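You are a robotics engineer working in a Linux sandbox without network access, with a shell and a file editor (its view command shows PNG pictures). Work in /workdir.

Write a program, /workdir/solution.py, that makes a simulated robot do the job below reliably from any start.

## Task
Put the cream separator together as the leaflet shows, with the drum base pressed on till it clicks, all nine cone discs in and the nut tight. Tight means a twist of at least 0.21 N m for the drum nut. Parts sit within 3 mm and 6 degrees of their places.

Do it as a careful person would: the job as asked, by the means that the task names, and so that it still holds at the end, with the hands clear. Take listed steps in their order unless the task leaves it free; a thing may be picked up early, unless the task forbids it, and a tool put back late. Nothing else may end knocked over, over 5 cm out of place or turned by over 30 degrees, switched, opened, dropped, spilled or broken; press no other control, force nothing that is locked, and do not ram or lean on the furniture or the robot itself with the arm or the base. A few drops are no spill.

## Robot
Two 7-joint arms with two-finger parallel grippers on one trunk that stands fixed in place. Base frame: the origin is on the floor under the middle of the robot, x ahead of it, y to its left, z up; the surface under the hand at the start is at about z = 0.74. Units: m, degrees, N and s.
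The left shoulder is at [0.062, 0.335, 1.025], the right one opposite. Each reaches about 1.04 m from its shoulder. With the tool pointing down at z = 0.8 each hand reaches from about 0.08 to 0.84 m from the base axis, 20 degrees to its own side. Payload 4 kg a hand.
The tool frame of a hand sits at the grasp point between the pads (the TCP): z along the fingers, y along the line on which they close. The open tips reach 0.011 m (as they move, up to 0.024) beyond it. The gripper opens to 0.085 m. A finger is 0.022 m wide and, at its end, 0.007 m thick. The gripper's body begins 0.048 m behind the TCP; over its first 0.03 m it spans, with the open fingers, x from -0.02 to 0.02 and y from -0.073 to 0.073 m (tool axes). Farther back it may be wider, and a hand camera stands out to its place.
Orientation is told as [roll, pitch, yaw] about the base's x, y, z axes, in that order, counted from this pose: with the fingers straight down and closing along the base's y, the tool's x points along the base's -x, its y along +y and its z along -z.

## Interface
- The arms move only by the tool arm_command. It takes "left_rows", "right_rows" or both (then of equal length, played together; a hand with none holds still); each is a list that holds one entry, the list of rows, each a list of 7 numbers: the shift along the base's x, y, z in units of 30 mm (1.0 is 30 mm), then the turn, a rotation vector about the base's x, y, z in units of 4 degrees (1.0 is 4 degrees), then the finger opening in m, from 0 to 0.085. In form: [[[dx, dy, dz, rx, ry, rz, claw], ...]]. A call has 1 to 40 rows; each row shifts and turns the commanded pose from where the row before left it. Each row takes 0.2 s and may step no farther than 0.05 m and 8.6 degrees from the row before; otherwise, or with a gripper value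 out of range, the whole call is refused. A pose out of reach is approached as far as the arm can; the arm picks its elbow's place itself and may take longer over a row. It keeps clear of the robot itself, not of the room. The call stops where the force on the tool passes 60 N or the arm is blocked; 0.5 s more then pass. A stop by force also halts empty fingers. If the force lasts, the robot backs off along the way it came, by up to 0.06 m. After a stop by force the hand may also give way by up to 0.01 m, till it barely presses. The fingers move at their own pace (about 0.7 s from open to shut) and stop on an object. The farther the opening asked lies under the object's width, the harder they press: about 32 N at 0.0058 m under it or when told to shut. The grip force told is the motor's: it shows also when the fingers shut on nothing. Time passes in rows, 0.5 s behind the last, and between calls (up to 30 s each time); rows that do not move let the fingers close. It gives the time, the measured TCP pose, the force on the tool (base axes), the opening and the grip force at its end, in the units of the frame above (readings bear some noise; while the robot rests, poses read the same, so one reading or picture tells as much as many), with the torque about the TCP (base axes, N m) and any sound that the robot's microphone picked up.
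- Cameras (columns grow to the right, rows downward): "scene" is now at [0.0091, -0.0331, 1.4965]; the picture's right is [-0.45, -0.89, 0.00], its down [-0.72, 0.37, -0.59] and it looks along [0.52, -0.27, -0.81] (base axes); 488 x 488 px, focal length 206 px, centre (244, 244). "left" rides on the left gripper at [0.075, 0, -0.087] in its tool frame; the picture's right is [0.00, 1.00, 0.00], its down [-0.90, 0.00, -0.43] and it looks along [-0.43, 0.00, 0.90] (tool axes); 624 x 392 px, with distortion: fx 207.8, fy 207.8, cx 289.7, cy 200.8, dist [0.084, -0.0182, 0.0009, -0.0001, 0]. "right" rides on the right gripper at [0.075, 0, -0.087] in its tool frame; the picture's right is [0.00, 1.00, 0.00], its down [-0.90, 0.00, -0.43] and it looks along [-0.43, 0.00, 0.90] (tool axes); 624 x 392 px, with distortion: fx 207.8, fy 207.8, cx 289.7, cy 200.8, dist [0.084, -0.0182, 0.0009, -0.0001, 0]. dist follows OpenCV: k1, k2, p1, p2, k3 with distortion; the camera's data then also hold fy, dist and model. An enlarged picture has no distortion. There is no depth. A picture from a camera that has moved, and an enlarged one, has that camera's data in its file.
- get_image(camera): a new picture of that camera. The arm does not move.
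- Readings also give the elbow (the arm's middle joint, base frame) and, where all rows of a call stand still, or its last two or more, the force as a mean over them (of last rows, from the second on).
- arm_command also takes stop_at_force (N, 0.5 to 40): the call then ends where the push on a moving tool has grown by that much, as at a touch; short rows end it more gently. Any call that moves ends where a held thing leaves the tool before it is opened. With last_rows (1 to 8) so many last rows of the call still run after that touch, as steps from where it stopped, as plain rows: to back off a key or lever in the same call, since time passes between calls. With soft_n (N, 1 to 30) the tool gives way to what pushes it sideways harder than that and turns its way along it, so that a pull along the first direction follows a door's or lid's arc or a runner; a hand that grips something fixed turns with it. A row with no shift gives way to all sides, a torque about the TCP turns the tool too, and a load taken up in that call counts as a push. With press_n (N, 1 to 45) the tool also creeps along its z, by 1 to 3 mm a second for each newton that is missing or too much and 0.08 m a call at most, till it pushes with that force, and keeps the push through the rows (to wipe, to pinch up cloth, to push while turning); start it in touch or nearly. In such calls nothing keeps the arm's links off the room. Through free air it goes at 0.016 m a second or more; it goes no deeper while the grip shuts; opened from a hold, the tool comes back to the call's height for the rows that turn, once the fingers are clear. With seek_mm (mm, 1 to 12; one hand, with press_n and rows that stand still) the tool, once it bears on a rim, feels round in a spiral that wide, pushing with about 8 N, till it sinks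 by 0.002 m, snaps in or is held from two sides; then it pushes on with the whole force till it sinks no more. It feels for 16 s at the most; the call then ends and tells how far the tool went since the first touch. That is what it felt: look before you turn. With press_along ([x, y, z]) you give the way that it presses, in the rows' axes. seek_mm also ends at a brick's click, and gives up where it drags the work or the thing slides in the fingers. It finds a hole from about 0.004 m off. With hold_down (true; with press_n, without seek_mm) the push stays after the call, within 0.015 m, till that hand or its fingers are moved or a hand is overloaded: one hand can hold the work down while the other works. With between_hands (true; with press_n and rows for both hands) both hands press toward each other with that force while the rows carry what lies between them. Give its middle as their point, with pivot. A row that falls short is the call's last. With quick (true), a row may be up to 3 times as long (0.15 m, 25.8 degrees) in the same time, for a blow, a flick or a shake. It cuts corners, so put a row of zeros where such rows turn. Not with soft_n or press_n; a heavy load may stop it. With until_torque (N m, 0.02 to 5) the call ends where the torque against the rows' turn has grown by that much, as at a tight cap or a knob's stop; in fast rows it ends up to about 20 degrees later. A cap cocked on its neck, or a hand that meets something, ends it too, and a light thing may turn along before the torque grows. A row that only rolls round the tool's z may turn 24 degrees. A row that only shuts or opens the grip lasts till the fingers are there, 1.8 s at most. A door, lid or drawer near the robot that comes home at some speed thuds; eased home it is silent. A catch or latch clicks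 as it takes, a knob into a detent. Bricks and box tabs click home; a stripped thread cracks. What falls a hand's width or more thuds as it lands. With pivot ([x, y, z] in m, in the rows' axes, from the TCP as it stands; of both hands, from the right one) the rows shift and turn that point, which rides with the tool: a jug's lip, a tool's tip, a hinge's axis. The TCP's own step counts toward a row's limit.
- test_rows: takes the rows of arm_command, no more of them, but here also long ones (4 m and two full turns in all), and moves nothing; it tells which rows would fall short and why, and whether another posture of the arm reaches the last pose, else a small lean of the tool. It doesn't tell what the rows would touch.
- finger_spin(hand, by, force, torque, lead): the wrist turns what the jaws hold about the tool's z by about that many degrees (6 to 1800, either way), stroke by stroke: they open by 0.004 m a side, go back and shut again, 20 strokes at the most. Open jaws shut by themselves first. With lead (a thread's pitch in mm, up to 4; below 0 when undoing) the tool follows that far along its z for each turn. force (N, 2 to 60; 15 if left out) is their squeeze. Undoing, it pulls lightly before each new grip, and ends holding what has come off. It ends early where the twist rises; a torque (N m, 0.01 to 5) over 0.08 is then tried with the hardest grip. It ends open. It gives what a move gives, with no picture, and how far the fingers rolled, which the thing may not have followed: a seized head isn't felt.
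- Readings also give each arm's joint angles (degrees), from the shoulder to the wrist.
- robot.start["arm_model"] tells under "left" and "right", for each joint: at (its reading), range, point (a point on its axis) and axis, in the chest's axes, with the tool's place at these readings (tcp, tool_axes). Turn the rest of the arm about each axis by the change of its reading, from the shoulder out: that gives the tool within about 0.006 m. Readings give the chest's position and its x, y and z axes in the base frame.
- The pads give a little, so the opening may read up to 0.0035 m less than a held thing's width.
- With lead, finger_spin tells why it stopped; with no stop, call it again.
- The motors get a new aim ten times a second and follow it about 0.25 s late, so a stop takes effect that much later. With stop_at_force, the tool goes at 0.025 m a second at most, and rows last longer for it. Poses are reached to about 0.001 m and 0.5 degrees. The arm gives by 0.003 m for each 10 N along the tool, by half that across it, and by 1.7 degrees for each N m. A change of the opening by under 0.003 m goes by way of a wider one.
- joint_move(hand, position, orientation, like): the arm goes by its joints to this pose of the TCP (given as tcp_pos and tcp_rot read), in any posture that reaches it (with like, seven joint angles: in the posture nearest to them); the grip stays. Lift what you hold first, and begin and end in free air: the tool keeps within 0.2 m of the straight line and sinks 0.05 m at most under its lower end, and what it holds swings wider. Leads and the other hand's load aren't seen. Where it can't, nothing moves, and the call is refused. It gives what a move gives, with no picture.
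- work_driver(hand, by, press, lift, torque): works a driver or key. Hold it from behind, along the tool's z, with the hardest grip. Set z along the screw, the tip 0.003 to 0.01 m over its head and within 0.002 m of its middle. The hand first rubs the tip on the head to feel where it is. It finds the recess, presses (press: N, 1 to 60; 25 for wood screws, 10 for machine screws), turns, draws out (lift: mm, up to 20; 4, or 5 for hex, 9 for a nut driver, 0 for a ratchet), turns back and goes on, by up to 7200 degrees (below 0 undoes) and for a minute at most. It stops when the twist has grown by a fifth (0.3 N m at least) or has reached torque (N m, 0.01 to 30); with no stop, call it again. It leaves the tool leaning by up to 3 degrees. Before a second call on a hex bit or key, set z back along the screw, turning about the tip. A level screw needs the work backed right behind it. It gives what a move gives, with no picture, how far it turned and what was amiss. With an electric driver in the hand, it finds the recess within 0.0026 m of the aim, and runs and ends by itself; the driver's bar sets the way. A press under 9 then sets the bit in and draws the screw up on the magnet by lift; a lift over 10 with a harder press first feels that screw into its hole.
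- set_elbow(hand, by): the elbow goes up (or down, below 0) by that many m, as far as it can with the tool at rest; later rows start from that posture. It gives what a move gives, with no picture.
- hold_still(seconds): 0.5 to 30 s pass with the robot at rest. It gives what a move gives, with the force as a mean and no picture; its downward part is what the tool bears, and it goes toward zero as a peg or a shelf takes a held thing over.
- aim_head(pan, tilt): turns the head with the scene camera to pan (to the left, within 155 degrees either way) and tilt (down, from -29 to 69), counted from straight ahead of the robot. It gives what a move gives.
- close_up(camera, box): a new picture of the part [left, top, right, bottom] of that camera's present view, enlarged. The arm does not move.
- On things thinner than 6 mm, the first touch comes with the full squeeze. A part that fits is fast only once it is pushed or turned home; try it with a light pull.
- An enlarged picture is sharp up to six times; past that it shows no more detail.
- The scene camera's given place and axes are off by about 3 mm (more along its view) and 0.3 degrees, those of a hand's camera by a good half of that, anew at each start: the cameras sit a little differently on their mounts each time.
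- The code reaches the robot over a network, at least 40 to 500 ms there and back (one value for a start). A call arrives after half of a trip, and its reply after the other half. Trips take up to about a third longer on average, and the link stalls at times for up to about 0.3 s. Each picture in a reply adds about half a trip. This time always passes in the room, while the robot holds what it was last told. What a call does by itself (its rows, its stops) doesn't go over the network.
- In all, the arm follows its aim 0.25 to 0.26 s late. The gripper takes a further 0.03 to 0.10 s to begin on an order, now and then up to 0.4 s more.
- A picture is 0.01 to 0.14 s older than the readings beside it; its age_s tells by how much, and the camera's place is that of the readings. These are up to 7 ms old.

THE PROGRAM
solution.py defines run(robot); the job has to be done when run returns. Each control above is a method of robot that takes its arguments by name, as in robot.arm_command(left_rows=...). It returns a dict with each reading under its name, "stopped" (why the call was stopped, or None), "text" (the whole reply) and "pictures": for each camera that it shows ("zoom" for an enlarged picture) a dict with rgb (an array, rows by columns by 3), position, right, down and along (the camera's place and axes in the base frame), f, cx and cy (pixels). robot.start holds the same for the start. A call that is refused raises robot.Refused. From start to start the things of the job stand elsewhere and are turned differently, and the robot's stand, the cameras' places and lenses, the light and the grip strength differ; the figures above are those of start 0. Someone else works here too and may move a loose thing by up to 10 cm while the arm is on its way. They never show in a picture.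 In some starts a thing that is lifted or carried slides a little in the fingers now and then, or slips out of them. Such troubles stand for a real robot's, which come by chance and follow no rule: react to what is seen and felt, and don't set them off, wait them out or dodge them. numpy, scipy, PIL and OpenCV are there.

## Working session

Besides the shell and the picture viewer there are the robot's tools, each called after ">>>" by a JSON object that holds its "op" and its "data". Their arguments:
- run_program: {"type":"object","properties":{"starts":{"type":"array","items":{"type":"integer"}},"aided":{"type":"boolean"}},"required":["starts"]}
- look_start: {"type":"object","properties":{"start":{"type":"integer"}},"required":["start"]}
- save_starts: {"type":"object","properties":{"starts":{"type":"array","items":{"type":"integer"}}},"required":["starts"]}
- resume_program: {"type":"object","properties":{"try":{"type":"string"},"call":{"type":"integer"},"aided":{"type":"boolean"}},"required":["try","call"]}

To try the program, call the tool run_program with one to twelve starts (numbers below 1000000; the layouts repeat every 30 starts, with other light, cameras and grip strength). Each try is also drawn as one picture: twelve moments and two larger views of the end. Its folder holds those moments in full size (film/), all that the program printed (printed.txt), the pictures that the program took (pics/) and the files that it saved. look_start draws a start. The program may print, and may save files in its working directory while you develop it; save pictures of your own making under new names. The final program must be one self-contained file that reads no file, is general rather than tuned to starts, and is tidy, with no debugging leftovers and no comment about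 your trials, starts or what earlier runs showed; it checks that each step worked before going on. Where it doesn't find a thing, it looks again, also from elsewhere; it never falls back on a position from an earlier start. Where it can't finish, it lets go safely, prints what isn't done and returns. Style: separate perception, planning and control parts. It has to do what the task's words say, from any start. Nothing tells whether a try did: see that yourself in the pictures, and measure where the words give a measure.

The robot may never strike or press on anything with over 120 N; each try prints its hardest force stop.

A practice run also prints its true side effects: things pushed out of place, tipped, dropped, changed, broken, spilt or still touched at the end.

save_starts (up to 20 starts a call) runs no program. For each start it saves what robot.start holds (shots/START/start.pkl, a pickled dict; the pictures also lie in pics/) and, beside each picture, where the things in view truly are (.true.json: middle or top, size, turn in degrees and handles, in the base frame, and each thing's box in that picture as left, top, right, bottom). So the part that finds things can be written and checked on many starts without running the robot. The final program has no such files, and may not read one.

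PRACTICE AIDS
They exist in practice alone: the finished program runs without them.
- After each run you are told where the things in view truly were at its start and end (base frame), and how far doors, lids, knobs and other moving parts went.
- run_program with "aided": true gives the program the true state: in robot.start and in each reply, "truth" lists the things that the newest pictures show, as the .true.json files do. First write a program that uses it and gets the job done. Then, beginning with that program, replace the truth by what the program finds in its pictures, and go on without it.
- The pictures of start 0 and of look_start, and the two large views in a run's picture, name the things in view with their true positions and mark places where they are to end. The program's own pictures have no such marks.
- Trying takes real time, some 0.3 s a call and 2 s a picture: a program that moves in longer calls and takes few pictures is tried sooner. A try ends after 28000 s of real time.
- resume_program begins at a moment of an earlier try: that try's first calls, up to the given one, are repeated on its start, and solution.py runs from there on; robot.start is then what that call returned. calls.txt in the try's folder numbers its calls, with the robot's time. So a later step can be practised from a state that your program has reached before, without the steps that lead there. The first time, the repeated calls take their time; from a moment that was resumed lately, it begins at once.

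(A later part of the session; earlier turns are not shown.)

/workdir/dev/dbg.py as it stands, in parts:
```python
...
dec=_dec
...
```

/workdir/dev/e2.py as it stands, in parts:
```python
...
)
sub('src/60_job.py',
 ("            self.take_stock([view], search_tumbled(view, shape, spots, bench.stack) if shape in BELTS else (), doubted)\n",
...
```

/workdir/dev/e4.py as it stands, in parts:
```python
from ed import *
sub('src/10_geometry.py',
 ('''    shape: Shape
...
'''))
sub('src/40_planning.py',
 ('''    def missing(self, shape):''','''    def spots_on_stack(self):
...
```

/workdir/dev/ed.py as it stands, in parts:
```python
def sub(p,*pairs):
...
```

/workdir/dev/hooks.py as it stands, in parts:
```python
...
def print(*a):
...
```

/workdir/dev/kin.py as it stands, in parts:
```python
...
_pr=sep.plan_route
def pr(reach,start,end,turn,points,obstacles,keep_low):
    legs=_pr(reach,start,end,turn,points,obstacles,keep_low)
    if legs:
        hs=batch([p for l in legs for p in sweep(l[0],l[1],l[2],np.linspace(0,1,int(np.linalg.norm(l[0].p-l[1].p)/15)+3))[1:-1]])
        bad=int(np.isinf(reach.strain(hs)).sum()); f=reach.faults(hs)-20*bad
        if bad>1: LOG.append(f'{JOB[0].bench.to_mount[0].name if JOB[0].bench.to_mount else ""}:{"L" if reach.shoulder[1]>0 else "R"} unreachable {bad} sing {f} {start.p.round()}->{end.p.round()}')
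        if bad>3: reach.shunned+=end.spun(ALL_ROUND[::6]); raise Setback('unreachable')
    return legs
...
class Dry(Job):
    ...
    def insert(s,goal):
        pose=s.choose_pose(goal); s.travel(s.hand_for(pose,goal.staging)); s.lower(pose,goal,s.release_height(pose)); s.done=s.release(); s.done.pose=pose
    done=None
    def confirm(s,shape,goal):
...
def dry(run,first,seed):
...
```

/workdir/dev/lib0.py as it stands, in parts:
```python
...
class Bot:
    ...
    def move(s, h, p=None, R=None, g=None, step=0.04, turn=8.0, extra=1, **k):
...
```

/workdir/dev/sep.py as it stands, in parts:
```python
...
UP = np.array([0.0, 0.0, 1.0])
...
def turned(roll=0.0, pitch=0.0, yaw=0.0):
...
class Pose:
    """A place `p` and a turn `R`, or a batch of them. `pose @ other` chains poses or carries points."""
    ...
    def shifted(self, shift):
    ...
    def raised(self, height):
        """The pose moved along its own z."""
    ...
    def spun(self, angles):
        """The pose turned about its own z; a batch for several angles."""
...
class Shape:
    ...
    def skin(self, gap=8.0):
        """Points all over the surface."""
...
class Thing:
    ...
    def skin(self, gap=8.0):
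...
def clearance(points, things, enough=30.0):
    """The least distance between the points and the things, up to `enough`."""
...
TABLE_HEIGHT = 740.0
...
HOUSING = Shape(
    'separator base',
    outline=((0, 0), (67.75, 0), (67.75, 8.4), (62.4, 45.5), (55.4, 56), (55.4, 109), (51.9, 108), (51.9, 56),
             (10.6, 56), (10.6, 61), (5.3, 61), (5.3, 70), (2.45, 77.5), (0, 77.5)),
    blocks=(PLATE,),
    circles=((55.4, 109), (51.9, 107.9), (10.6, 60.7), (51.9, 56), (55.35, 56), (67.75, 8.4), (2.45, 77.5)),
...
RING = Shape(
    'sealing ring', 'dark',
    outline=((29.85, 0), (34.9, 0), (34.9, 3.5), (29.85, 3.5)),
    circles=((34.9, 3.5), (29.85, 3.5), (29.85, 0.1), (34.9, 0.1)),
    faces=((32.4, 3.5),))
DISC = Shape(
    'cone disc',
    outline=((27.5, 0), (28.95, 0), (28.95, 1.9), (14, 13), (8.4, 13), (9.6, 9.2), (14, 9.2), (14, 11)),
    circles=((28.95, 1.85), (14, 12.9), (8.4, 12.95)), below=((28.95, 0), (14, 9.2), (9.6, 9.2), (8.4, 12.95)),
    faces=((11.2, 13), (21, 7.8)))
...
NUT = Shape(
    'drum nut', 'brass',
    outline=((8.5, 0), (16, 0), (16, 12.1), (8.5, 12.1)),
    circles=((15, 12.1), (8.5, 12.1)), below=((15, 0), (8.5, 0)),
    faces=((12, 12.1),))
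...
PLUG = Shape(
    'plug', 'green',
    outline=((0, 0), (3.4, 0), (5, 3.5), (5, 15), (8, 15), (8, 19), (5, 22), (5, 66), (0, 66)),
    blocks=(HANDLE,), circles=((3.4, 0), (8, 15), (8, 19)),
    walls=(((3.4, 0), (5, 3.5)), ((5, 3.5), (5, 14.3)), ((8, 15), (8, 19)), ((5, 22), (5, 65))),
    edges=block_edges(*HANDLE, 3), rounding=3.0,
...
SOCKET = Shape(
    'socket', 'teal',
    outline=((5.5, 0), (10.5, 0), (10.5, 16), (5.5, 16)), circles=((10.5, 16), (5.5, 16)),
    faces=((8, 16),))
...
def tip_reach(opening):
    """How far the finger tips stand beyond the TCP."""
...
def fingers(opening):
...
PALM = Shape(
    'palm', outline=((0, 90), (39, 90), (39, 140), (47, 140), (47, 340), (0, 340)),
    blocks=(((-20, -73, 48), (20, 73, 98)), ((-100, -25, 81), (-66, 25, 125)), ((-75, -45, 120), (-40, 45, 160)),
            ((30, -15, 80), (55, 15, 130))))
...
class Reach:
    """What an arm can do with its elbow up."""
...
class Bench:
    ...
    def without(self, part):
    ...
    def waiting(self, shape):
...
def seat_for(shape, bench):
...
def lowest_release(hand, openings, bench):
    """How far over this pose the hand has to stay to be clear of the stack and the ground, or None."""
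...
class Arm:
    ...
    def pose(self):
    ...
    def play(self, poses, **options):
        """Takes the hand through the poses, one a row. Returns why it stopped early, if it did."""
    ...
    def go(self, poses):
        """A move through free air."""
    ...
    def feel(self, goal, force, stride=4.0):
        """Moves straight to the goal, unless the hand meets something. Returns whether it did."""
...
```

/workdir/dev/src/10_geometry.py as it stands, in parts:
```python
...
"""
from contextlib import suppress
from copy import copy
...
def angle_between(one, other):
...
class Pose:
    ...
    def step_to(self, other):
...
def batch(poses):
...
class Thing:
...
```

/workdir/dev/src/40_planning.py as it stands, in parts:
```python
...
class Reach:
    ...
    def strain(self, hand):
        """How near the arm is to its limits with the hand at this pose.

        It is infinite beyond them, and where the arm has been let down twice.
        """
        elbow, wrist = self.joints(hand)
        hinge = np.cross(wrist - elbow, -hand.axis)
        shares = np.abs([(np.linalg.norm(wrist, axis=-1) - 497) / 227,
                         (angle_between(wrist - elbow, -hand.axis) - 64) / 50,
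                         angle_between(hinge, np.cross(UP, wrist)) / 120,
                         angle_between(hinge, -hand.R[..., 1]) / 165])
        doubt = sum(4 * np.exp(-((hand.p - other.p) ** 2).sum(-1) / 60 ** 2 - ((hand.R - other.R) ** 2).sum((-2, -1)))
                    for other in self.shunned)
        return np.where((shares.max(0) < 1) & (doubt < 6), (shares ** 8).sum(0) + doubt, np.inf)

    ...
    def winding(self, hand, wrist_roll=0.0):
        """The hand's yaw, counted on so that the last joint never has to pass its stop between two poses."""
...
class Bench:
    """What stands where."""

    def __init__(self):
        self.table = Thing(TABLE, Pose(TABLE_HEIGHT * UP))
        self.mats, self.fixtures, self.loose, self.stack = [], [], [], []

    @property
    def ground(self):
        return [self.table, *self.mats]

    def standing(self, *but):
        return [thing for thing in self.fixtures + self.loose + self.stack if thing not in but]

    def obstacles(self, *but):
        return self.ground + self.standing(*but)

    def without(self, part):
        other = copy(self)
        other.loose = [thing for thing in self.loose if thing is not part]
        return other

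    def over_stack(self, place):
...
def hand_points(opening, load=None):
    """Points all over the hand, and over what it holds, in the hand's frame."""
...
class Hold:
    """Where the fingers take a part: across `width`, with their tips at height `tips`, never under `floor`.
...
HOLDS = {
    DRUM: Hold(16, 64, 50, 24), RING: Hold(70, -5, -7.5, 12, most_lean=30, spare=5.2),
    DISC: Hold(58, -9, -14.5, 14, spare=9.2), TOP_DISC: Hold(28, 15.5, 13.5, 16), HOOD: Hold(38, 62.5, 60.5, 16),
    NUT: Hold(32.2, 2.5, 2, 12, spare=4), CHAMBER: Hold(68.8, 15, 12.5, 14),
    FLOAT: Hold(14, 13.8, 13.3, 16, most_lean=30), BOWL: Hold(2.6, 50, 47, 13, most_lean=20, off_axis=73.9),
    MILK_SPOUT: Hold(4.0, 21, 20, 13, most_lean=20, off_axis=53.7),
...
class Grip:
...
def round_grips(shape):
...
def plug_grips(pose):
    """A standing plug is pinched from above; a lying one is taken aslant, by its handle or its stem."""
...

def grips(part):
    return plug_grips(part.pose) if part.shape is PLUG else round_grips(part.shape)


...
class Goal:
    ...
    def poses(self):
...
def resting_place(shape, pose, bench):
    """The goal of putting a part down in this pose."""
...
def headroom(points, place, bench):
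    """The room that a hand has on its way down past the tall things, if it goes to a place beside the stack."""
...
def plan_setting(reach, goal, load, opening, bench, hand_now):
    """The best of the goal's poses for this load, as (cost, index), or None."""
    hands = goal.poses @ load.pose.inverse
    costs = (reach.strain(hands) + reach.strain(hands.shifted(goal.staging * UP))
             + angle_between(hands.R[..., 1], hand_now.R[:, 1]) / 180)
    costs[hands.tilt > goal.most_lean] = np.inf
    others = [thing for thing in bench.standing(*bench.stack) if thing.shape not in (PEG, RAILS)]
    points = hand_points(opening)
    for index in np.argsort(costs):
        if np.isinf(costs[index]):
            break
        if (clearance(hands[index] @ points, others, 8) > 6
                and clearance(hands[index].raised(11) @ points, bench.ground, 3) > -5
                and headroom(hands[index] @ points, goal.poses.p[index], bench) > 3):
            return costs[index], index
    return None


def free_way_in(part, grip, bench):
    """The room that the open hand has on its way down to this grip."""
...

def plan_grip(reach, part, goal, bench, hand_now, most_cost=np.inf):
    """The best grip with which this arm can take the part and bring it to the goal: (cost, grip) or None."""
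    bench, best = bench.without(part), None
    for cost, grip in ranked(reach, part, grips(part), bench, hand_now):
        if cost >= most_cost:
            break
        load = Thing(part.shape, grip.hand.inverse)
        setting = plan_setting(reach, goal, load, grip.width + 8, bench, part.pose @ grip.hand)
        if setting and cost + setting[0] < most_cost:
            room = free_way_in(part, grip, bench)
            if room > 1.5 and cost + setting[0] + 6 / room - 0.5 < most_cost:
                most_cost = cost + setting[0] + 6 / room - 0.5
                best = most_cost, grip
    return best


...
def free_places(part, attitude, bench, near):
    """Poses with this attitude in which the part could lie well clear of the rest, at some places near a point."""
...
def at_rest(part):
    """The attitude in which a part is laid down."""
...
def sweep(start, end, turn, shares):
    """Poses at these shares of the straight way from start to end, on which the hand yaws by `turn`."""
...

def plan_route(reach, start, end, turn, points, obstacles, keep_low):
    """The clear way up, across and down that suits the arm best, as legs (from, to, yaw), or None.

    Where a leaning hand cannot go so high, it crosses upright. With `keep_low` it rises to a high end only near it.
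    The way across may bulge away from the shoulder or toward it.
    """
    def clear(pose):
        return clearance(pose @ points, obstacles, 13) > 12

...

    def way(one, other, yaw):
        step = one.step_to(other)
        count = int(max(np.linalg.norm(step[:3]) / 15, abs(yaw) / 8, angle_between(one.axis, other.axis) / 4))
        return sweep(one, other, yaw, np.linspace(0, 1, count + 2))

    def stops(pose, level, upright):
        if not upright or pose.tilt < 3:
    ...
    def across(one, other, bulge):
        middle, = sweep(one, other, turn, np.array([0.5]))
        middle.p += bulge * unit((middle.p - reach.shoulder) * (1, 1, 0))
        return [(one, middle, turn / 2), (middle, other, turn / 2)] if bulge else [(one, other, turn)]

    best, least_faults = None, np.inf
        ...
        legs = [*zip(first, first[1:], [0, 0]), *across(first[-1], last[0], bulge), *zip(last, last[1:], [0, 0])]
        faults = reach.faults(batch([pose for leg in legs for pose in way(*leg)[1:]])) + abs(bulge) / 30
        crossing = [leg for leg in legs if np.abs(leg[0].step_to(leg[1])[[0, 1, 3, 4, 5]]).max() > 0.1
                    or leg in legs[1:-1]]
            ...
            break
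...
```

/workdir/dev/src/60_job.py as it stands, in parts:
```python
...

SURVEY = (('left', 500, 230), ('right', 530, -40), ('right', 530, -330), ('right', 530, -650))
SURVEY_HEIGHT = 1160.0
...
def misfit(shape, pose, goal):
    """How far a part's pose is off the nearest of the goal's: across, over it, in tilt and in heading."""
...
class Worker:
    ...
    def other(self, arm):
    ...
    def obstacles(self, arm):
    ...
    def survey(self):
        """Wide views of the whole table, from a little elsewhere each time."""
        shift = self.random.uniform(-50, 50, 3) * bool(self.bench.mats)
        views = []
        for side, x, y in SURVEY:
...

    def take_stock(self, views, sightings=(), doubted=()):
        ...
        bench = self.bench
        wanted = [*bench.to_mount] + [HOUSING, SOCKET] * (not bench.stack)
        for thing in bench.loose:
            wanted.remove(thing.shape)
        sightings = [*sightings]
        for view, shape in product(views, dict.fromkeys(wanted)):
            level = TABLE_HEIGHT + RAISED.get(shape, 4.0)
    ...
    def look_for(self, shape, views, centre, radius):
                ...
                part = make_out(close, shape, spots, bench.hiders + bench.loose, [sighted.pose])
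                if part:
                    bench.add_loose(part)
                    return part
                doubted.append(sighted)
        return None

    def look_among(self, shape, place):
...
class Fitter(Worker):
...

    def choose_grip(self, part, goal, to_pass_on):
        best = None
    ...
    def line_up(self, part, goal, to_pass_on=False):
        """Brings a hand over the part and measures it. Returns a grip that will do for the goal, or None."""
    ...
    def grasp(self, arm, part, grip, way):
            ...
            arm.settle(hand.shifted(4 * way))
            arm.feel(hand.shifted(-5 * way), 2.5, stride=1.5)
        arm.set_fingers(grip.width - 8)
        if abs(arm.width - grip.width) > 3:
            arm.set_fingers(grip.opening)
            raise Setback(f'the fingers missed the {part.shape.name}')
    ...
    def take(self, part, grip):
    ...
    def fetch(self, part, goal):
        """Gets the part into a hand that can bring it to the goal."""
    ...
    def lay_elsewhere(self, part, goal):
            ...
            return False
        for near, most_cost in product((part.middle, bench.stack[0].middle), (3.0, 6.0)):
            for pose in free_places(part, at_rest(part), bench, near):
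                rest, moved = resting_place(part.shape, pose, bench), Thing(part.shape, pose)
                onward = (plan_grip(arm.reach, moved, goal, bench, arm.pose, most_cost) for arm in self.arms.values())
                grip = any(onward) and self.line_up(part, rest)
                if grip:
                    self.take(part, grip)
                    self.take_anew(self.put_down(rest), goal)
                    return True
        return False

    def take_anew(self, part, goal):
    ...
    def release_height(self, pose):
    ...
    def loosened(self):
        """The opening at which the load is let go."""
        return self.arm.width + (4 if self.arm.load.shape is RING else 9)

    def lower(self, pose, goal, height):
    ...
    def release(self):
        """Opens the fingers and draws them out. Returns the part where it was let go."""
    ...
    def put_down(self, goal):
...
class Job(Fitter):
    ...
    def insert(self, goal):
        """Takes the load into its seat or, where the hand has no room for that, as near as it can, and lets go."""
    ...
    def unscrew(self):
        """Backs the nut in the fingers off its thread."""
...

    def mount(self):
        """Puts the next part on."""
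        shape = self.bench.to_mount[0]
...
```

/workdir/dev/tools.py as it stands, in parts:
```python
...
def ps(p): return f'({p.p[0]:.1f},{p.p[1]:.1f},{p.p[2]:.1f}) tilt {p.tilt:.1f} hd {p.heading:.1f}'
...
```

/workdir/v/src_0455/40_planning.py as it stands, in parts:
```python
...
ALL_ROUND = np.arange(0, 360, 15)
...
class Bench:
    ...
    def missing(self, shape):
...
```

```bash
cd /workdir/dev; cp -r src ../v/src_025; cat ed.py; python3 - <<'E'
from ed import *
sub('src/40_planning.py','DISC: Hold(58, -9, -14.5, 14, spare=9.2)','DISC: Hold(58, -9, -14.5, 14, spare=7.6)')
sub('src/40_planning.py','''def grips(part):
    return plug_grips(part.pose) if part.shape is PLUG else round_grips(part.shape)
''','''def corner_grips(width):
    """The thin rim of a disc that lies on the ground is best taken by the corners of leaning fingers."""
    for lean, yaw in product((30, 40), ALL_ROUND):
        corner = Pose().spun(yaw) @ Pose(-5 * UP, turned(pitch=lean))
        yield Grip(corner @ Pose((-11, 0, tip_reach(width))), width, width + 7, lean / 30, spare=6.0)


def grips(part):
    if part.shape is PLUG:
        return plug_grips(part.pose)
    fallen_disc = part.shape is DISC and part.pose.p[2] < TABLE_HEIGHT + 14
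    return chain(round_grips(part.shape), corner_grips(HOLDS[DISC].width) if fallen_disc else ())
''')
sub('src/60_job.py','''            arm.feel(hand.shifted(-5 * way), 2.5, stride=1.5)
''','''            arm.feel(hand.shifted(-5 * way), 2.5, stride=1.5)
            if part.shape is DISC:
                arm.play([arm.aim.shifted(-4 * way)] * 2)
''')
E
```

```text
def sub(p,*pairs):
    p='/workdir/dev/'+p; s=open(p).read()
    for a,b in pairs:
        assert s.count(a)>=1,a
        s=s.replace(a,b)
    open(p,'w').write(s)
def cut(p,start,end,new):
    p='/workdir/dev/'+p; s=open(p).read(); a=s.index(start); b=s.index(end,a) if end else len(s)
    open(p,'w').write(s[:a]+new+s[b:])Traceback (most recent call last):
  File "<stdin>", line 2, in <module>
  File "/workdir/dev/ed.py", line 3, in sub
    for a,b in pairs:
        ^^^
ValueError: too many values to unpack (expected 2)
```

```bash
cd /workdir/dev; python3 - <<'E'
from ed import *
sub('src/40_planning.py',('DISC: Hold(58, -9, -14.5, 14, spare=9.2)','DISC: Hold(58, -9, -14.5, 14, spare=7.6)'),
('''def grips(part):
    return plug_grips(part.pose) if part.shape is PLUG else round_grips(part.shape)
''','''def corner_grips(width):
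    """The thin rim of a disc that lies on the ground is best taken by the corners of leaning fingers."""
    for lean, yaw in product((30, 40), ALL_ROUND):
        corner = Pose().spun(yaw) @ Pose(-5 * UP, turned(pitch=lean))
        yield Grip(corner @ Pose((-11, 0, tip_reach(width))), width, width + 7, lean / 30, spare=6.0)


def grips(part):
    if part.shape is PLUG:
        return plug_grips(part.pose)
    fallen_disc = part.shape is DISC and part.pose.p[2] < TABLE_HEIGHT + 14
    return chain(round_grips(part.shape), corner_grips(HOLDS[DISC].width) if fallen_disc else ())
'''),
('''        It is infinite beyond them, and where the arm has been let down twice.
''','''        It is infinite beyond them, near the other shoulder, and where the arm has been let down twice.
'''),
('''                         angle_between(hinge, -hand.R[..., 1]) / 165])
''','''                         angle_between(hinge, -hand.R[..., 1]) / 165,
                         240 / np.linalg.norm(wrist + self.shoulder * (0, 2, 0), axis=-1)])
'''),
('''def plan_grip(reach, part, goal, bench, hand_now, most_cost=np.inf):
''','''def can_carry(reach, start, end, points, bench):
    """Whether a clear way between these poses of the hand stays within the arm's reach."""
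    legs = plan_route(reach, start, end, reach.winding(end) - reach.winding(start), points, bench.obstacles(), True)
    return bool(legs) and np.isinf(reach.strain(batch([pose for leg in legs for pose in way_along(*leg)]))).sum() < 2


def plan_grip(reach, part, goal, bench, hand_now, most_cost=np.inf):
'''),
('''        load = Thing(part.shape, grip.hand.inverse)
        setting = plan_setting(reach, goal, load, grip.width + 8, bench, part.pose @ grip.hand)
        if setting and cost + setting[0] < most_cost:
            room = free_way_in(part, grip, bench)
            if room > 1.5 and cost + setting[0] + 6 / room - 0.5 < most_cost:
                most_cost = cost + setting[0] + 6 / room - 0.5
                best = most_cost, grip
    return best
''','''        hand, load = part.pose @ grip.hand, Thing(part.shape, grip.hand.inverse)
        setting = plan_setting(reach, goal, load, grip.width + 8, bench, hand)
        if setting and cost + setting[0] < most_cost and (room := free_way_in(part, grip, bench)) > 1.5:
            cost += setting[0] + 6 / room - 0.5
            staged = goal.poses[setting[1]].shifted(goal.staging * UP) @ grip.hand
            if cost < most_cost and can_carry(reach, hand, staged, hand_points(grip.width, load), bench):
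                most_cost, best = cost, (cost, grip)
    return best
'''),
('''def plan_route(reach,''','''def way_along(start, end, turn):
    """Poses close to each other all along a straight move."""
    steps = np.linalg.norm(end.p - start.p) / 15, abs(turn) / 8, angle_between(start.axis, end.axis) / 4
    return sweep(start, end, turn, np.linspace(0, 1, int(max(steps)) + 2))


def plan_route(reach,'''),
('''    def way(one, other, yaw):
        step = one.step_to(other)
        count = int(max(np.linalg.norm(step[:3]) / 15, abs(yaw) / 8, angle_between(one.axis, other.axis) / 4))
        return sweep(one, other, yaw, np.linspace(0, 1, count + 2))

''',''),
('for pose in way(*leg)','for pose in way_along(*leg)'))
sub('src/60_job.py',('''            arm.feel(hand.shifted(-5 * way), 2.5, stride=1.5)
''','''            arm.feel(hand.shifted(-5 * way), 2.5, stride=1.5)
            if part.shape is DISC:
                arm.play([arm.aim.shifted(-4 * way)] * 2)
'''),
('''        """The opening at which the load is let go."""
        return self.arm.width + (4 if self.arm.load.shape is RING else 9)
''','''        """The opening at which the load is let go, so that the fingers come off it."""
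        shape = self.arm.load.shape
        return 43.0 if shape is PLUG else self.arm.width + (4 if shape is RING else 9)
'''),
('''        shift = self.random.uniform(-50, 50, 3) * bool(self.bench.mats)
''','''        shift = self.random.uniform((-80, -50, -25), (0, 50, 25)) * bool(self.bench.mats)
'''),
('''        wanted = [*bench.to_mount] + [HOUSING, SOCKET] * (not bench.stack)
        for thing in bench.loose:
            wanted.remove(thing.shape)
        sightings = [*sightings]
''','''        missing = Counter(bench.to_mount) - Counter(thing.shape for thing in bench.loose)
        wanted, sightings = [*missing.elements()] + [HOUSING, SOCKET] * (not bench.stack), [*sightings]
'''),
('''        for near, most_cost in product((part.middle, bench.stack[0].middle), (3.0, 6.0)):
            for pose in free_places(part, at_rest(part), bench, near):
                rest, moved = resting_place(part.shape, pose, bench), Thing(part.shape, pose)
                onward = (plan_grip(arm.reach, moved, goal, bench, arm.pose, most_cost) for arm in self.arms.values())
                grip = any(onward) and self.line_up(part, rest)
                if grip:
                    self.take(part, grip)
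                    self.take_anew(self.put_down(rest), goal)
                    return True
        return False
''','''        places = [pose for near in (part.middle, bench.stack[0].middle)
                  for pose in free_places(part, at_rest(part), bench, near)]
        arms = sorted(self.arms.values(), key=lambda arm: np.linalg.norm(goal.poses.p[0] - arm.reach.shoulder))
        for arm, most_cost, pose in product(arms, (3.0, 6.0), places):
            if plan_grip(arm.reach, Thing(part.shape, pose), goal, bench, arm.pose, most_cost):
                rest = resting_place(part.shape, pose, bench)
                grip = self.line_up(part, rest)
                if grip:
                    self.take(part, grip)
                    self.take_anew(self.put_down(rest), goal)
                    return True
        return False
'''))
sub('src/10_geometry.py',('from contextlib import suppress','from collections import Counter\nfrom contextlib import suppress'))
E
python3 build.py; sed -n '2620,2645p' ../runs/025_start67/log.txt | grep -v '^   fit' | cut -c1-400; sed -n '748,764p' ../runs/025_start62/log.txt | grep -v '^   fit' | cut -c1-400;  sed -n '2035,2077p' ../runs/025_start73/log.txt | grep 'reach' | cut -c1-400; nproc
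```

```text
895 3400s park>travel>go_round>command  r [ 371.8 -647.8 1148.1] [   0    0 -128] F [ 0.1 -0.7 -0.4] w85.1 q [ 10  66  -3  97 101]  
896 3401s park>travel>go_round>command  r [ 368.9 -659.3 1149.7] [   0    0 -130] F [ 0.5 -0.5 -0.6] w85.1 q [ 11  64  -3  97 100]  
897 3406s avel>travel>go_round>command  l [ 512.7  217.4 1160.6] [  0   0 140] F [0.7 0.6 0.3] w85.2 q [ -5  58   2 100  25]  
899 3410s park>travel>go_round>command  l [ 371.   659.7 1149.5] [  0   0 130] F [ 0.4  0.5 -0.7] w85.2 q [ 10  64  -4  97 100]  
900 3416s avel>travel>go_round>command  r [ 540.6  -52.7 1159.9] [  0   0 -40] F [ 0.4 -1.   0.4] w85.1 q [-21  29  15 112 104]  
902 3420s avel>travel>go_round>command  r [ 540.8 -341.2 1161.5] [  0   0 -40] F [0.2 0.  0.6] w85.1 q [-20  54   9 102 135]  
904 3423s avel>travel>go_round>command  r [ 540.2 -646.7 1159.6] [  0   0 -40] F [ 0.2 -0.8 -0.5] w85.1 q [ -2  17   1 118 173]  right hand out of reach, approached as far as the arm can: row 11 (row 11: joint 6, 7 at its end (1 is at the shoulder); short by 0.009 m and 0.0 degrees)
905 3426s avel>travel>go_round>command  r [ 541.4 -347.9 1161.3] [  0   0 -40] F [0.6 0.3 0.8] w85.1 q [ -5  54   2 101 140]  
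!! Setback: the right arm did not get there: out of reach.
== checkpoint 905 float chamber
906 3431s park>travel>go_round>command  r [ 370.7 -659.8 1150.1] [   0    0 -130] F [-0.6 -0.3  0.7] w85.1 q [ 19  64  -6  97 102]  
907 3436s avel>travel>go_round>command  l [ 547.4  248.3 1160.1] [  0   0 105] F [ 0.   0.1 -1.3] w85.2 q [ -5  51   2 103  64]  
909 3440s park>travel>go_round>command  l [ 370.7  661.4 1151. ] [  0   0 130] F [-0.2 -0.1  0.4] w85.2 q [ 11  63  -4  98 101]  
910 3446s avel>travel>go_round>command  r [ 571.2  -43.7 1160.2] [  1   0 -77] F [ 0.  -0.1  0.5] w85.1 q [  9  14  -7 118  76]  right hand out of reach, approached as far as the arm can: row 24 (row 24: joint 6 at its end (1 is at the shoulder); short by 0.01 m and 2.0 degrees)
911 3451s avel>travel>go_round>command  r [ 370.6 -656.5 1159.5] [   0    0 -130] F [0.7 0.1 0.2] w85.1 q [ 33  63 -11  99 106]  
!! Setback: the right arm did not get there: out of reach.
== checkpoint 911 float chamber
912 3456s avel>travel>go_round>command  l [ 517.9  218.1 1158.9] [ 0  0 54] F [ 0.  -0.2 -0.1] w85.2 q [-18  57   7 100 108]  
914 3461s park>travel>go_round>command  l [ 369.4  659.4 1149.4] [  0   0 130] F [ 0.4 -0.4  0. ] w85.2 q [ 10  64  -3  97 100]  
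915 3467s avel>travel>go_round>command  r [ 548.6  -48.9 1159.3] [   0    0 -127] F [ 0.5 -0.1  0.3] w85.1 q [ 14  26 -10 114  27]  
917 3471s avel>travel>go_round>command  r [ 548.9 -341.1 1160.4] [   0    0 -127] F [0.2 0.3 0.4] w85.1 q [ 17  53  -7 102  60]  
919 3476s avel>travel>go_round>command  r [ 540.4 -649.5 1158.8] [   0    0 -126] F [ 0.  -0.1  0.2] w85.1 q [  0  17   0 118  87]  right hand out of reach, approached as far as the arm can: row 19 (row 19: joint 6 at its end (1 is at the shoulder); short by 0.008 m and 0.0 degrees)
920 3482s avel>travel>go_round>command  r [ 538.8 -347.5 1161.4] [   0    0 -126] F [ 0.8 -0.6  0.2] w85.1 q [-11  54   5 102  52]  
!! Setback: the right arm did not get there: out of reach.
== checkpoint 920 float chamber
921 3486s park>travel>go_round>command  r [ 370.1 -659.2 1149.3] [   0    1 -130] F [-0.7  0.4  0.4] w85.1 q [ 0 64  0 97 97]  
172 808s park>travel>go_round>command  r [ 369.8 -660.9 1150.2] [   0    0 -130] F [0.3 0.3 0.2] w85.3 q [-4 63  1 97 96]  
173 812s avel>travel>go_round>command  l [ 543.3  262.  1159.6] [ 0  0 40] F [-1.   0.5 -0.5] w85.2 q [-11  52   5 102 128]  
175 817s park>travel>go_round>command  l [ 369.9  660.5 1150.8] [  0   0 130] F [-0.4  1.2 -0.2] w85.2 q [ 19  64  -6  97 102]  
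176 824s avel>travel>go_round>command  r [ 563.2  -34.6 1158.9] [   0    1 -140] F [ 0.   0.  -0.2] w85.3 q [  6  15  -6 118  11]  right hand out of reach, approached as far as the arm can: row 25 (row 25: joint 6 at its end (1 is at the shoulder); short by 0.017 m and 1.0 degrees)
177 829s avel>travel>go_round>command  r [ 371.6 -657.9 1161. ] [   0    0 -130] F [ 0.  -0.6 -0.1] w85.3 q [ 24  62  -9 100 104]  
!! Setback: the right arm did not get there: out of reach.
== checkpoint 177 drum base
178 834s avel>travel>go_round>command  l [ 536.1  183.2 1159.5] [  0   0 113] F [ 0.2 -0.3  0.2] w85.2 q [ -3  50   1 103  49]  
180 839s park>travel>go_round>command  l [ 368.8  658.9 1150.7] [  0   0 130] F [-0.6 -0.1  0.1] w85.2 q [ 19  65  -6  97 102]  
181 844s avel>travel>go_round>command  r [ 565.8  -87.5 1160.1] [  0   0 -67] F [ 0.9 -0.5 -0.3] w85.3 q [ -3  26   2 114  87]  
183 848s avel>travel>go_round>command  r [ 564.4 -377.  1160.2] [  0   0 -67] F [-0.3 -0.3 -1.1] w85.3 q [ -3  48   1 104 118]  
185 853s avel>travel>go_round>command  r [ 534.9 -656.  1159.8] [  0   0 -67] F [ 0.3  0.1 -0.2] w85.3 q [  0  17   0 118 148]  right hand out of reach, approached as far as the arm can: row 18 (row 18: joint 6 at its end (1 is at the shoulder); short by 0.027 m and 0.0 degrees)
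186 858s avel>travel>go_round>command  r [ 554.4 -379.3 1161.5] [  0   0 -67] F [ 0.7 -0.9  0. ] w85.3 q [-10  50   5 103 116]  
!! Setback: the right arm did not get there: out of reach.
 !! GAVE UP drum base
713 2671s avel>travel>go_round>command  r [ 564.1  -50.4 1157.3] [  0   0 -77] F [ 0.  -0.3  0.3] w85.1 q [ -3  18   2 117  73]  right hand out of reach, approached as far as the arm can: row 24 (row 24: joint 6 at its end (1 is at the shoulder); short by 0.016 m and 1.0 degrees)
!! Setback: the right arm did not get there: out of reach.
727 2728s avel>travel>go_round>command  r [ 541.4 -648.8 1159.8] [   0    0 -126] F [ 0.9 -0.3 -0.1] w85.1 q [  0  17  -1 118  87]  right hand out of reach, approached as far as the arm can: row 16 (row 16: joint 6 at its end (1 is at the shoulder); short by 0.005 m and 0.0 degrees)
!! Setback: the right arm did not get there: out of reach.
2
```

```bash
cd /workdir/dev; python3 - <<'E'
from ed import *
sub('src/60_job.py',("SURVEY = (('left', 500, 230), ('right', 530, -40), ('right', 530, -330), ('right', 530, -650))","SURVEY = (('left', 500, 230), ('right', 520, -45), ('right', 530, -330), ('right', 515, -645))"),
("self.random.uniform((-80, -50, -25), (0, 50, 25))","self.random.uniform((-70, -20, -25), (0, 20, 25))"))
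sub('kin.py',("    if legs:\n","    if legs and sys._getframe(1).f_code.co_name=='go_round':\n"))
E
python3 build.py; (timeout 550 python3 kin.py plug 0 3 025_start18 025_start33 024_start19 024_start31 024_start32 024_start34 > ../v/k1.txt 2>&1 &  timeout 550 python3 kin.py plug 0 3 025_start30 025_start42 024_start35 024_start36 024_start37 024_start43 > ../v/k2.txt 2>&1; wait); cat ../v/k1.txt ../v/k2.txt | cut -c1-250
```

```text
025_start18 0 36s least 20  lay plug True left [275. -95. 758.]
025_start18 1 15s least 20  
025_start18 2 18s least 20  
025_start33 0 24s least 20  lay plug True left [ 446. -101.  758.]
025_start33 1 16s least 20  
025_start33 2 18s least 20  lay plug True right [ 539. -699.  758.]
024_start19 0 2s least 20  
024_start19 1 3s least 17  
024_start19 2 3s least 20  
024_start31 0 11s least 20  
024_start31 1 7s least 20  
024_start31 2 9s least 20  
024_start32 0 12s least 20  
024_start32 1 11s least 20  
024_start32 2 21s least 20  lay plug True right [ 472. -722.  759.]
024_start34 0 12s least 20  
024_start34 1 14s least 20  
024_start34 2 17s least 20  lay plug True right [ 646. -715.  759.]
Traceback (most recent call last):
  File "/workdir/dev/kin.py", line 81, in <module>
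    for seed in range(int(sys.argv[2]),int(sys.argv[2])+int(sys.argv[3])): dry(run,sys.argv[1],seed)
                                                                           ~~~^^^^^^^^^^^^^^^^^^^^^^
  File "/workdir/dev/kin.py", line 75, in dry
    job.persist(job.mount,6)
    ~~~~~~~~~~~^^^^^^^^^^^^^
  File "/workdir/dev/sep.py", line 1785, in persist
    return step()
  File "/workdir/dev/sep.py", line 2447, in mount
    self.fetch(part, goal)
    ~~~~~~~~~~^^^^^^^^^^^^
  File "/workdir/dev/sep.py", line 2105, in fetch
    elif not (self.lay_elsewhere(part, goal) or self.turn_over(part, goal)):
              ~~~~~~~~~~~~~~~~~~^^^^^^^^^^^^
  File "/workdir/dev/kin.py", line 50, in lay_elsewhere
    r=super().lay_elsewhere(part,goal); LOG.append(f'lay {part.shape.name} {r} {s.arm.side} {s.origin.p.round()}'); return r
                                                                                             ^^^^^^^^^^
AttributeError: 'NoneType' object has no attribute 'p'
```

```bash
cd /workdir/dev; sed -i 's/{s.origin.p.round()}/{s.origin and s.origin.p.round()}/' kin.py; cat > t24.py <<'E'
from kin import *
_cc=sep.can_carry
def cc(reach,start,end,points,bench):
    t=time.time(); r=_cc(reach,start,end,points,bench)
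    legs=_pr(reach,start,end,reach.winding(end)-reach.winding(start),points,bench.obstacles(),True)
    hs=legs and batch([p for l in legs for p in way_along(*l)])
    bad=legs and np.flatnonzero(np.isinf(reach.strain(hs)))
    print('carry','L' if reach.shoulder[1]>0 else 'R',ps(start),ps(end),r,f'{time.time()-t:.1f}s',legs and len(legs),legs and [ps(hs[i]) for i in bad[:2]],legs and len(bad)); return r
sep.can_carry=cc
dry(sys.argv[1],'plug',int(sys.argv[2]))
E
(timeout 280 python3 t24.py 025_start30 0 > ../v/k1.txt 2>&1 & timeout 280 python3 t24.py 025_start18 0 > ../v/k2.txt 2>&1; wait); head -30 ../v/k1.txt | cut -c1-260; echo; head -30 ../v/k2.txt | cut -c1-260; grep -n 'plug' ../runs/025_start30/log.txt | head
```

```text
Setback: the fingers did not feel the plug.
Traceback (most recent call last):
  File "/workdir/dev/t24.py", line 10, in <module>
    dry(sys.argv[1],'plug',int(sys.argv[2]))
    ~~~^^^^^^^^^^^^^^^^^^^^^^^^^^^^^^^^^^^^^
  File "/workdir/dev/kin.py", line 75, in dry
    job.persist(job.mount,6)
    ~~~~~~~~~~~^^^^^^^^^^^^^
  File "/workdir/dev/sep.py", line 1785, in persist
    return step()
  File "/workdir/dev/sep.py", line 2442, in mount
    part = None if self.arm.load else self.find(shape)
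                                      ~~~~~~~~~^^^^^^^
  File "/workdir/dev/sep.py", line 2023, in find
    part = self.look_for(shape, views, place, 170.0) or self.look_among(shape, place)
           ~~~~~~~~~~~~~^^^^^^^^^^^^^^^^^^^^^^^^^^^^
  File "/workdir/dev/sep.py", line 1889, in look_for
    for view in views:
                ^^^^^
  File "/workdir/dev/sep.py", line 1859, in views_round
    yield self.arm.look(points)
          ~~~~~~~~~~~~~^^^^^^^^
  File "/workdir/dev/sep.py", line 1741, in look
    return self.view([*(middle - half), *(middle + half)])
           ~~~~~~~~~^^^^^^^^^^^^^^^^^^^^^^^^^^^^^^^^^^^^^^
  File "/workdir/dev/sep.py", line 1726, in view
    view = View(self.link.close_up(self.side, box), self.camera)
                ~~~~~~~~~~~~~~~~~~^^^^^^^^^^^^^^^^
  File "/workdir/dev/sep.py", line 1519, in close_up
    return self.call('close_up', camera=camera, box=[int(edge) for edge in box])['pictures']['zoom']

Traceback (most recent call last):
  File "/workdir/dev/t24.py", line 10, in <module>
    dry(sys.argv[1],'plug',int(sys.argv[2]))
    ~~~^^^^^^^^^^^^^^^^^^^^^^^^^^^^^^^^^^^^^
  File "/workdir/dev/kin.py", line 75, in dry
    job.persist(job.mount,6)
    ~~~~~~~~~~~^^^^^^^^^^^^^
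  File "/workdir/dev/sep.py", line 1785, in persist
    return step()
  File "/workdir/dev/sep.py", line 2447, in mount
    self.fetch(part, goal)
    ~~~~~~~~~~^^^^^^^^^^^^
  File "/workdir/dev/sep.py", line 2105, in fetch
    elif not (self.lay_elsewhere(part, goal) or self.turn_over(part, goal)):
              ~~~~~~~~~~~~~~~~~~^^^^^^^^^^^^
  File "/workdir/dev/kin.py", line 50, in lay_elsewhere
    r=super().lay_elsewhere(part,goal); LOG.append(f'lay {part.shape.name} {r} {s.arm.side} {s.origin and s.origin.p.round()}'); return r
  File "/workdir/dev/sep.py", line 2122, in lay_elsewhere
    if plan_grip(arm.reach, Thing(part.shape, pose), goal, bench, arm.pose, most_cost):
       ~~~~~~~~~^^^^^^^^^^^^^^^^^^^^^^^^^^^^^^^^^^^^^^^^^^^^^^^^^^^^^^^^^^^^^^^^^^^^^^
  File "/workdir/dev/sep.py", line 1275, in plan_grip
    if cost < most_cost and can_carry(reach, hand, staged, hand_points(grip.width, load), bench):
                            ~~~~~~~~~^^^^^^^^^^^^^^^^^^^^^^^^^^^^^^^^^^^^^^^^^^^^^^^^^^^^^^^^^^^
  File "/workdir/dev/t24.py", line 5, in cc
    legs=_pr(reach,start,end,reach.winding(end)-reach.winding(start),points,bench.obstacles(),True)
         ^^^
NameError: name '_pr' is not defined. Did you mean: 'pr'?
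494:== checkpoint 350 plug
496:   fit measure [352] plug (489.6,-669.6,759.4 t94.5 h-95.0) step [-0.6 -2.3 -2.6  1.7 -0.2  0.7] m0.90 s0.91
498:   fit measure [354] plug (489.1,-670.2,756.4 t92.7 h-117.9) step [-0.4 -0.6 -3.1  1.8  1.  -0.3] m0.89 s0.87
506:   fit measure_load [362] plug (361.2,-149.3,799.3 t93.0 h-146.1) step [-1.2  0.6 -1.6 -0.6  0.2 -0.8] m0.95 s0.83
517:   fit measure [373] plug (363.0,-149.9,756.5 t92.6 h-153.7) step [-0.  -0.6  1.   0.2 -0.2  0.3] m0.96 s0.81
526:   fit measure_load [382] plug (490.8,-277.7,1015.6 t0.3 h5.4) step [ 0.4  0.9  0.1  0.5  0.4 -0.2] m0.89 s0.77
531:   fit measure_load [386] plug (489.1,-277.9,1015.1 t0.1 h5.7) step [-0.3 -0.3  0.2  0.   0.2  0.2] m0.94 s0.77
536:   fit measure_load [391] plug (489.3,-279.2,931.4 t0.3 h5.5) step [-0.   0.1 -0.1 -0.  -0.2 -0.2] m0.95 s0.71
540:   fit locate_on_stack [395] plug (489.3,-278.7,931.6 t0.1 h-174.4) step [-0.3 -0.3 -0.7  0.1 -0.1  0.1] m0.96 s0.71
541:## placed plug (-0.8,-0.5,191.6 t0.0 h0.1) left
```

```bash
cd /workdir/dev; cat > t25.py <<'E'
from dbg import *
import sep,time
run=sys.argv[1]
for f in sorted(glob.glob(f'/workdir/runs/{run}/state*.pkl')):
    n,tag,x=pickle.load(open(f,'rb'))
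    if tag=='plug': st=dec(x); break
b=st['bench']; part=b.waiting(PLUG)[0]; goal=seat_for(PLUG,b); print(ps(part.pose),ps(goal.poses[0]),goal.staging)
bench=b.without(part)
for side in ('right','left'):
    reach=Reach(st['arms'][side]['reach'].shoulder)
    # which grips can be set at all
    lying=Pose((500,-500,757),at_rest(part))
    for g in plug_grips(lying):
        s=plan_setting(reach,goal,Thing(PLUG,g.hand.inverse),g.width+8,bench,Pose())
        hs=goal.poses@g.hand
        print(side,g.width,f'slant {g.hand.tilt:.0f} cost {g.cost:.1f}',s and np.round(s,1),np.round(reach.strain(hs),1),np.round(reach.strain(hs.shifted(goal.staging*UP)),1),[lowest_release(h,(g.width,43),bench) for h in hs])
E
python3 t25.py 025_start30
```

```text
(490.2,-667.3,762.1) tilt 96.2 hd -96.0 (490.2,-278.0,932.3) tilt 0.0 hd -174.4 83.0
right 34 slant 35 cost 1.9 [1.3 1. ] [inf 0.3] [inf  0.] [np.float64(0.0), np.float64(0.0)]
right 10 slant 35 cost 2.9 [1.9 1. ] [inf 0.9] [inf  0.] [np.float64(0.0), np.float64(0.0)]
right 34 slant 35 cost 2.9 None [inf inf] [inf inf] [np.float64(0.0), np.float64(0.0)]
right 10 slant 35 cost 3.9 None [inf inf] [inf inf] [np.float64(0.0), np.float64(0.0)]
right 34 slant 45 cost 1.6 None [inf inf] [inf 0.2] [np.float64(0.0), np.float64(0.0)]
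right 10 slant 45 cost 2.6 None [inf inf] [inf 0.6] [np.float64(0.0), np.float64(0.0)]
right 34 slant 45 cost 2.6 None [inf inf] [inf inf] [np.float64(0.0), np.float64(0.0)]
right 10 slant 45 cost 3.6 None [inf inf] [inf inf] [np.float64(0.0), np.float64(0.0)]
right 34 slant 60 cost 1.4 None [inf inf] [inf inf] [np.float64(0.0), np.float64(0.0)]
right 10 slant 60 cost 2.4 None [inf inf] [inf inf] [np.float64(8.0), np.float64(8.0)]
right 34 slant 60 cost 2.4 None [inf inf] [inf inf] [np.float64(0.0), np.float64(0.0)]
right 10 slant 60 cost 3.4 None [inf inf] [inf inf] [np.float64(8.0), np.float64(8.0)]
right 34 slant 75 cost 1.3 None [inf inf] [inf inf] [np.float64(0.0), np.float64(0.0)]
right 10 slant 75 cost 2.3 None [inf inf] [inf inf] [np.float64(22.0), np.float64(22.0)]
right 34 slant 75 cost 2.3 None [inf inf] [inf inf] [np.float64(0.0), np.float64(0.0)]
right 10 slant 75 cost 3.3 None [inf inf] [inf inf] [np.float64(22.0), np.float64(22.0)]
right 34 slant 90 cost 1.1 None [inf inf] [inf inf] [np.float64(14.0), np.float64(14.0)]
right 10 slant 90 cost 2.1 None [inf inf] [inf inf] [np.float64(40.0), np.float64(40.0)]
right 34 slant 90 cost 2.1 None [inf inf] [inf inf] [np.float64(14.0), np.float64(14.0)]
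right 10 slant 90 cost 3.1 None [inf inf] [inf inf] [np.float64(40.0), np.float64(40.0)]
right 34 slant 105 cost 1.7 None [inf inf] [inf inf] [np.float64(33.0), np.float64(33.0)]
right 10 slant 105 cost 2.7 None [inf inf] [inf inf] [np.float64(59.0), np.float64(59.0)]
right 34 slant 105 cost 2.7 None [inf inf] [inf inf] [np.float64(33.0), np.float64(33.0)]
right 10 slant 105 cost 3.7 None [inf inf] [inf inf] [np.float64(59.0), np.float64(59.0)]
left 34 slant 35 cost 1.9 None [inf 0.9] [inf inf] [np.float64(0.0), np.float64(0.0)]
left 10 slant 35 cost 2.9 None [inf 0.7] [inf inf] [np.float64(0.0), np.float64(0.0)]
left 34 slant 35 cost 2.9 None [inf 0.9] [inf inf] [np.float64(0.0), np.float64(0.0)]
left 10 slant 35 cost 3.9 None [inf 0.7] [inf inf] [np.float64(0.0), np.float64(0.0)]
left 34 slant 45 cost 1.6 None [inf 0.6] [inf inf] [np.float64(0.0), np.float64(0.0)]
left 10 slant 45 cost 2.6 [2.5 1. ] [inf 0.7] [inf 0.8] [np.float64(0.0), np.float64(0.0)]
left 34 slant 45 cost 2.6 None [inf 0.6] [inf inf] [np.float64(0.0), np.float64(0.0)]
left 10 slant 45 cost 3.6 [1.6 1. ] [inf 0.7] [inf 0.9] [np.float64(0.0), np.float64(0.0)]
left 34 slant 60 cost 1.4 None [inf inf] [inf 0.8] [np.float64(0.0), np.float64(0.0)]
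left 10 slant 60 cost 2.4 None [inf inf] [inf 1.1] [np.float64(8.0), np.float64(8.0)]
left 34 slant 60 cost 2.4 None [inf inf] [inf 0.8] [np.float64(0.0), np.float64(0.0)]
left 10 slant 60 cost 3.4 None [inf inf] [inf 1.1] [np.float64(8.0), np.float64(8.0)]
left 34 slant 75 cost 1.3 None [inf inf] [inf inf] [np.float64(0.0), np.float64(0.0)]
left 10 slant 75 cost 2.3 None [inf inf] [inf inf] [np.float64(22.0), np.float64(22.0)]
left 34 slant 75 cost 2.3 None [inf inf] [inf inf] [np.float64(0.0), np.float64(0.0)]
left 10 slant 75 cost 3.3 None [inf inf] [inf inf] [np.float64(22.0), np.float64(22.0)]
left 34 slant 90 cost 1.1 None [inf inf] [inf inf] [np.float64(14.0), np.float64(14.0)]
left 10 slant 90 cost 2.1 None [inf inf] [inf inf] [np.float64(40.0), np.float64(40.0)]
left 34 slant 90 cost 2.1 None [inf inf] [inf inf] [np.float64(14.0), np.float64(14.0)]
left 10 slant 90 cost 3.1 None [inf inf] [inf inf] [np.float64(40.0), np.float64(40.0)]
left 34 slant 105 cost 1.7 None [inf inf] [inf inf] [np.float64(33.0), np.float64(33.0)]
left 10 slant 105 cost 2.7 None [inf inf] [inf inf] [np.float64(59.0), np.float64(59.0)]
left 34 slant 105 cost 2.7 None [inf inf] [inf inf] [np.float64(33.0), np.float64(33.0)]
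left 10 slant 105 cost 3.7 None [inf inf] [inf inf] [np.float64(59.0), np.float64(59.0)]
```

```bash
cd /workdir/dev; python3 - <<'E'
from ed import *
sub('src/40_planning.py',('''        if (clearance(hands[index] @ points, others, 8) > 6
                and clearance(hands[index].raised(11) @ points, bench.ground, 3) > -5
                and headroom(hands[index] @ points, goal.poses.p[index], bench) > 3):
''','''        hand = hands[index]
        if (clearance(hand @ points, others, 8) > 6 and clearance(hand.raised(11) @ points, bench.ground, 3) > -5
                and clearance(hand.shifted(goal.entry / 2 * UP) @ PALM.skin(14.0), bench.stack, 5) > 4
                and headroom(hand @ points, goal.poses.p[index], bench) > 3):
'''),
('''    @property
    def poses(self):
        return self.base.pose @ self.choices
''','''    @property
    def poses(self):
        return self.base.pose @ self.choices

    @property
    def any_way_round(self):
        return replace(self, choices=self.choices[0].spun(ALL_ROUND))
'''))
sub('src/60_job.py',('''            if part:
                self.fetch(part, goal)
                if shape is NUT and (misfit(shape, self.origin, goal)[:2] < (4, 14)).all():
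                    self.unscrew()
            self.misses += 1
''','''            if part:
                self.pick_up(part, goal)
            self.misses += 1
'''),
('''    def mount(self):
''','''    def pick_up(self, part, goal):
        """Gets the part free and into a hand. A lying plug may have to be stood in its seat first, any way round."""
        if part.shape is PLUG and part.pose.tilt > 30 and not self.choose_grip(part, goal):
            self.fetch(part, goal.any_way_round)
            part, self.lost_at = self.insert(goal.any_way_round), None
        self.fetch(part, goal)
        if part.shape is NUT and (misfit(NUT, self.origin, goal)[:2] < (4, 14)).all():
            self.unscrew()

    def mount(self):
'''),
('def choose_grip(self, part, goal, to_pass_on):','def choose_grip(self, part, goal, to_pass_on=False):'))
sub('kin.py',("s.done=s.release(); s.done.pose=pose\n","LOG.append(f'ins {s.arm.side[0]} lean {s.arm.pose.tilt:.0f} w{s.arm.width:.0f} rel {s.release_height(pose)}') if s.arm.load.shape is PLUG else 0; s.done=s.release(); s.done.pose=pose; return s.done\n"))
E
python3 build.py; (timeout 570 python3 kin.py plug 0 3 025_start18 025_start33 024_start19 024_start31 024_start32 024_start34 > ../v/k1.txt 2>&1 &  timeout 570 python3 kin.py plug 0 3 025_start30 025_start42 024_start35 024_start36 024_start37 024_start43 > ../v/k2.txt 2>&1; wait); cat ../v/k1.txt ../v/k2.txt | cut -c1-250
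```

```text
025_start18 0 7s least 20  ins r lean 75 w34 rel 0.0 | ins r lean 0 w10 rel 0.0
025_start18 1 11s least 20  ins r lean 75 w34 rel 0.0
025_start18 2 23s least 20  ins r lean 35 w34 rel 0.0
025_start33 0 5s least 20  ins r lean 75 w34 rel 0.0 | ins r lean 0 w10 rel 0.0
025_start33 1 13s least 20  ins r lean 60 w34 rel 0.0
025_start33 2 6s least 20  lay plug True right [ 523. -684.  758.] | ins r lean 75 w34 rel 0.0 | ins r lean 0 w10 rel 0.0
024_start19 0 2s least 20  ins r lean 0 w10 rel 0.0
024_start19 1 2s least 17  ins r lean 0 w10 rel 0.0
024_start19 2 2s least 20  ins r lean 0 w10 rel 0.0
024_start31 0 15s least 20  ins r lean 60 w10 rel 9.0
024_start31 1 5s least 20  ins r lean 75 w34 rel 0.0
024_start31 2 17s least 20  lay plug True right [ 381. -528.  757.] | ins r lean 60 w34 rel 0.0 | ins r lean 0 w10 rel 0.0
024_start32 0 16s least 20  ins r lean 35 w34 rel 0.0
024_start32 1 10s least 20  ins r lean 75 w34 rel 0.0
024_start32 2 10s least 20  lay plug True right [ 456. -707.  759.] | ins r lean 60 w34 rel 0.0 | ins r lean 0 w10 rel 0.0
024_start34 0 15s least 20  ins r lean 45 w34 rel 0.0
024_start34 1 6s least 20  ins r lean 75 w34 rel 0.0
024_start34 2 9s least 20  lay plug True right [ 646. -715.  759.] | ins r lean 60 w34 rel 0.0 | ins r lean 0 w10 rel 0.0
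025_start30 0 6s least 12  ins r lean 60 w34 rel 0.0 | ins r lean 0 w10 rel 0.0
025_start30 1 8s least 14  lay plug True right [ 450. -626.  757.] | ins r lean 75 w34 rel 0.0 | ins r lean 0 w10 rel 0.0
025_start30 2 4s least 20  ins r lean 75 w34 rel 0.0 | ins r lean 0 w10 rel 0.0
025_start42 0 18s least 20  ins r lean 60 w34 rel 0.0
025_start42 1 11s least 20  lay plug True right [ 460. -548.  757.] | ins r lean 75 w34 rel 0.0 | ins r lean 0 w10 rel 0.0
025_start42 2 8s least 20  ins r lean 60 w34 rel 0.0
024_start35 0 3s least 18  ins r lean 0 w10 rel 0.0
024_start35 1 2s least 20  ins r lean 0 w10 rel 0.0
024_start35 2 2s least 20  ins r lean 0 w10 rel 0.0
024_start36 0 7s least 14  lay plug True right [ 502. -477.  757.] | ins r lean 75 w34 rel 0.0 | ins r lean 0 w10 rel 0.0
024_start36 1 12s least 20  ins r lean 75 w34 rel 0.0
024_start36 2 18s least 20  ins r lean 45 w34 rel 0.0
024_start37 0 9s least 20  lay plug True right [ 581. -673.  758.] | ins r lean 60 w34 rel 0.0 | ins r lean 0 w10 rel 0.0
024_start37 1 8s least 20  ins r lean 60 w34 rel 0.0
024_start37 2 9s least 20  lay plug True right [ 581. -673.  757.] | ins r lean 60 w34 rel 0.0 | ins r lean 0 w10 rel 0.0
024_start43 0 28s least 20  ins r lean 45 w34 rel 0.0
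024_start43 1 15s least 20  ins r lean 45 w34 rel 0.0
024_start43 2 17s least 20  ins l lean 45 w10 rel 0.0
```

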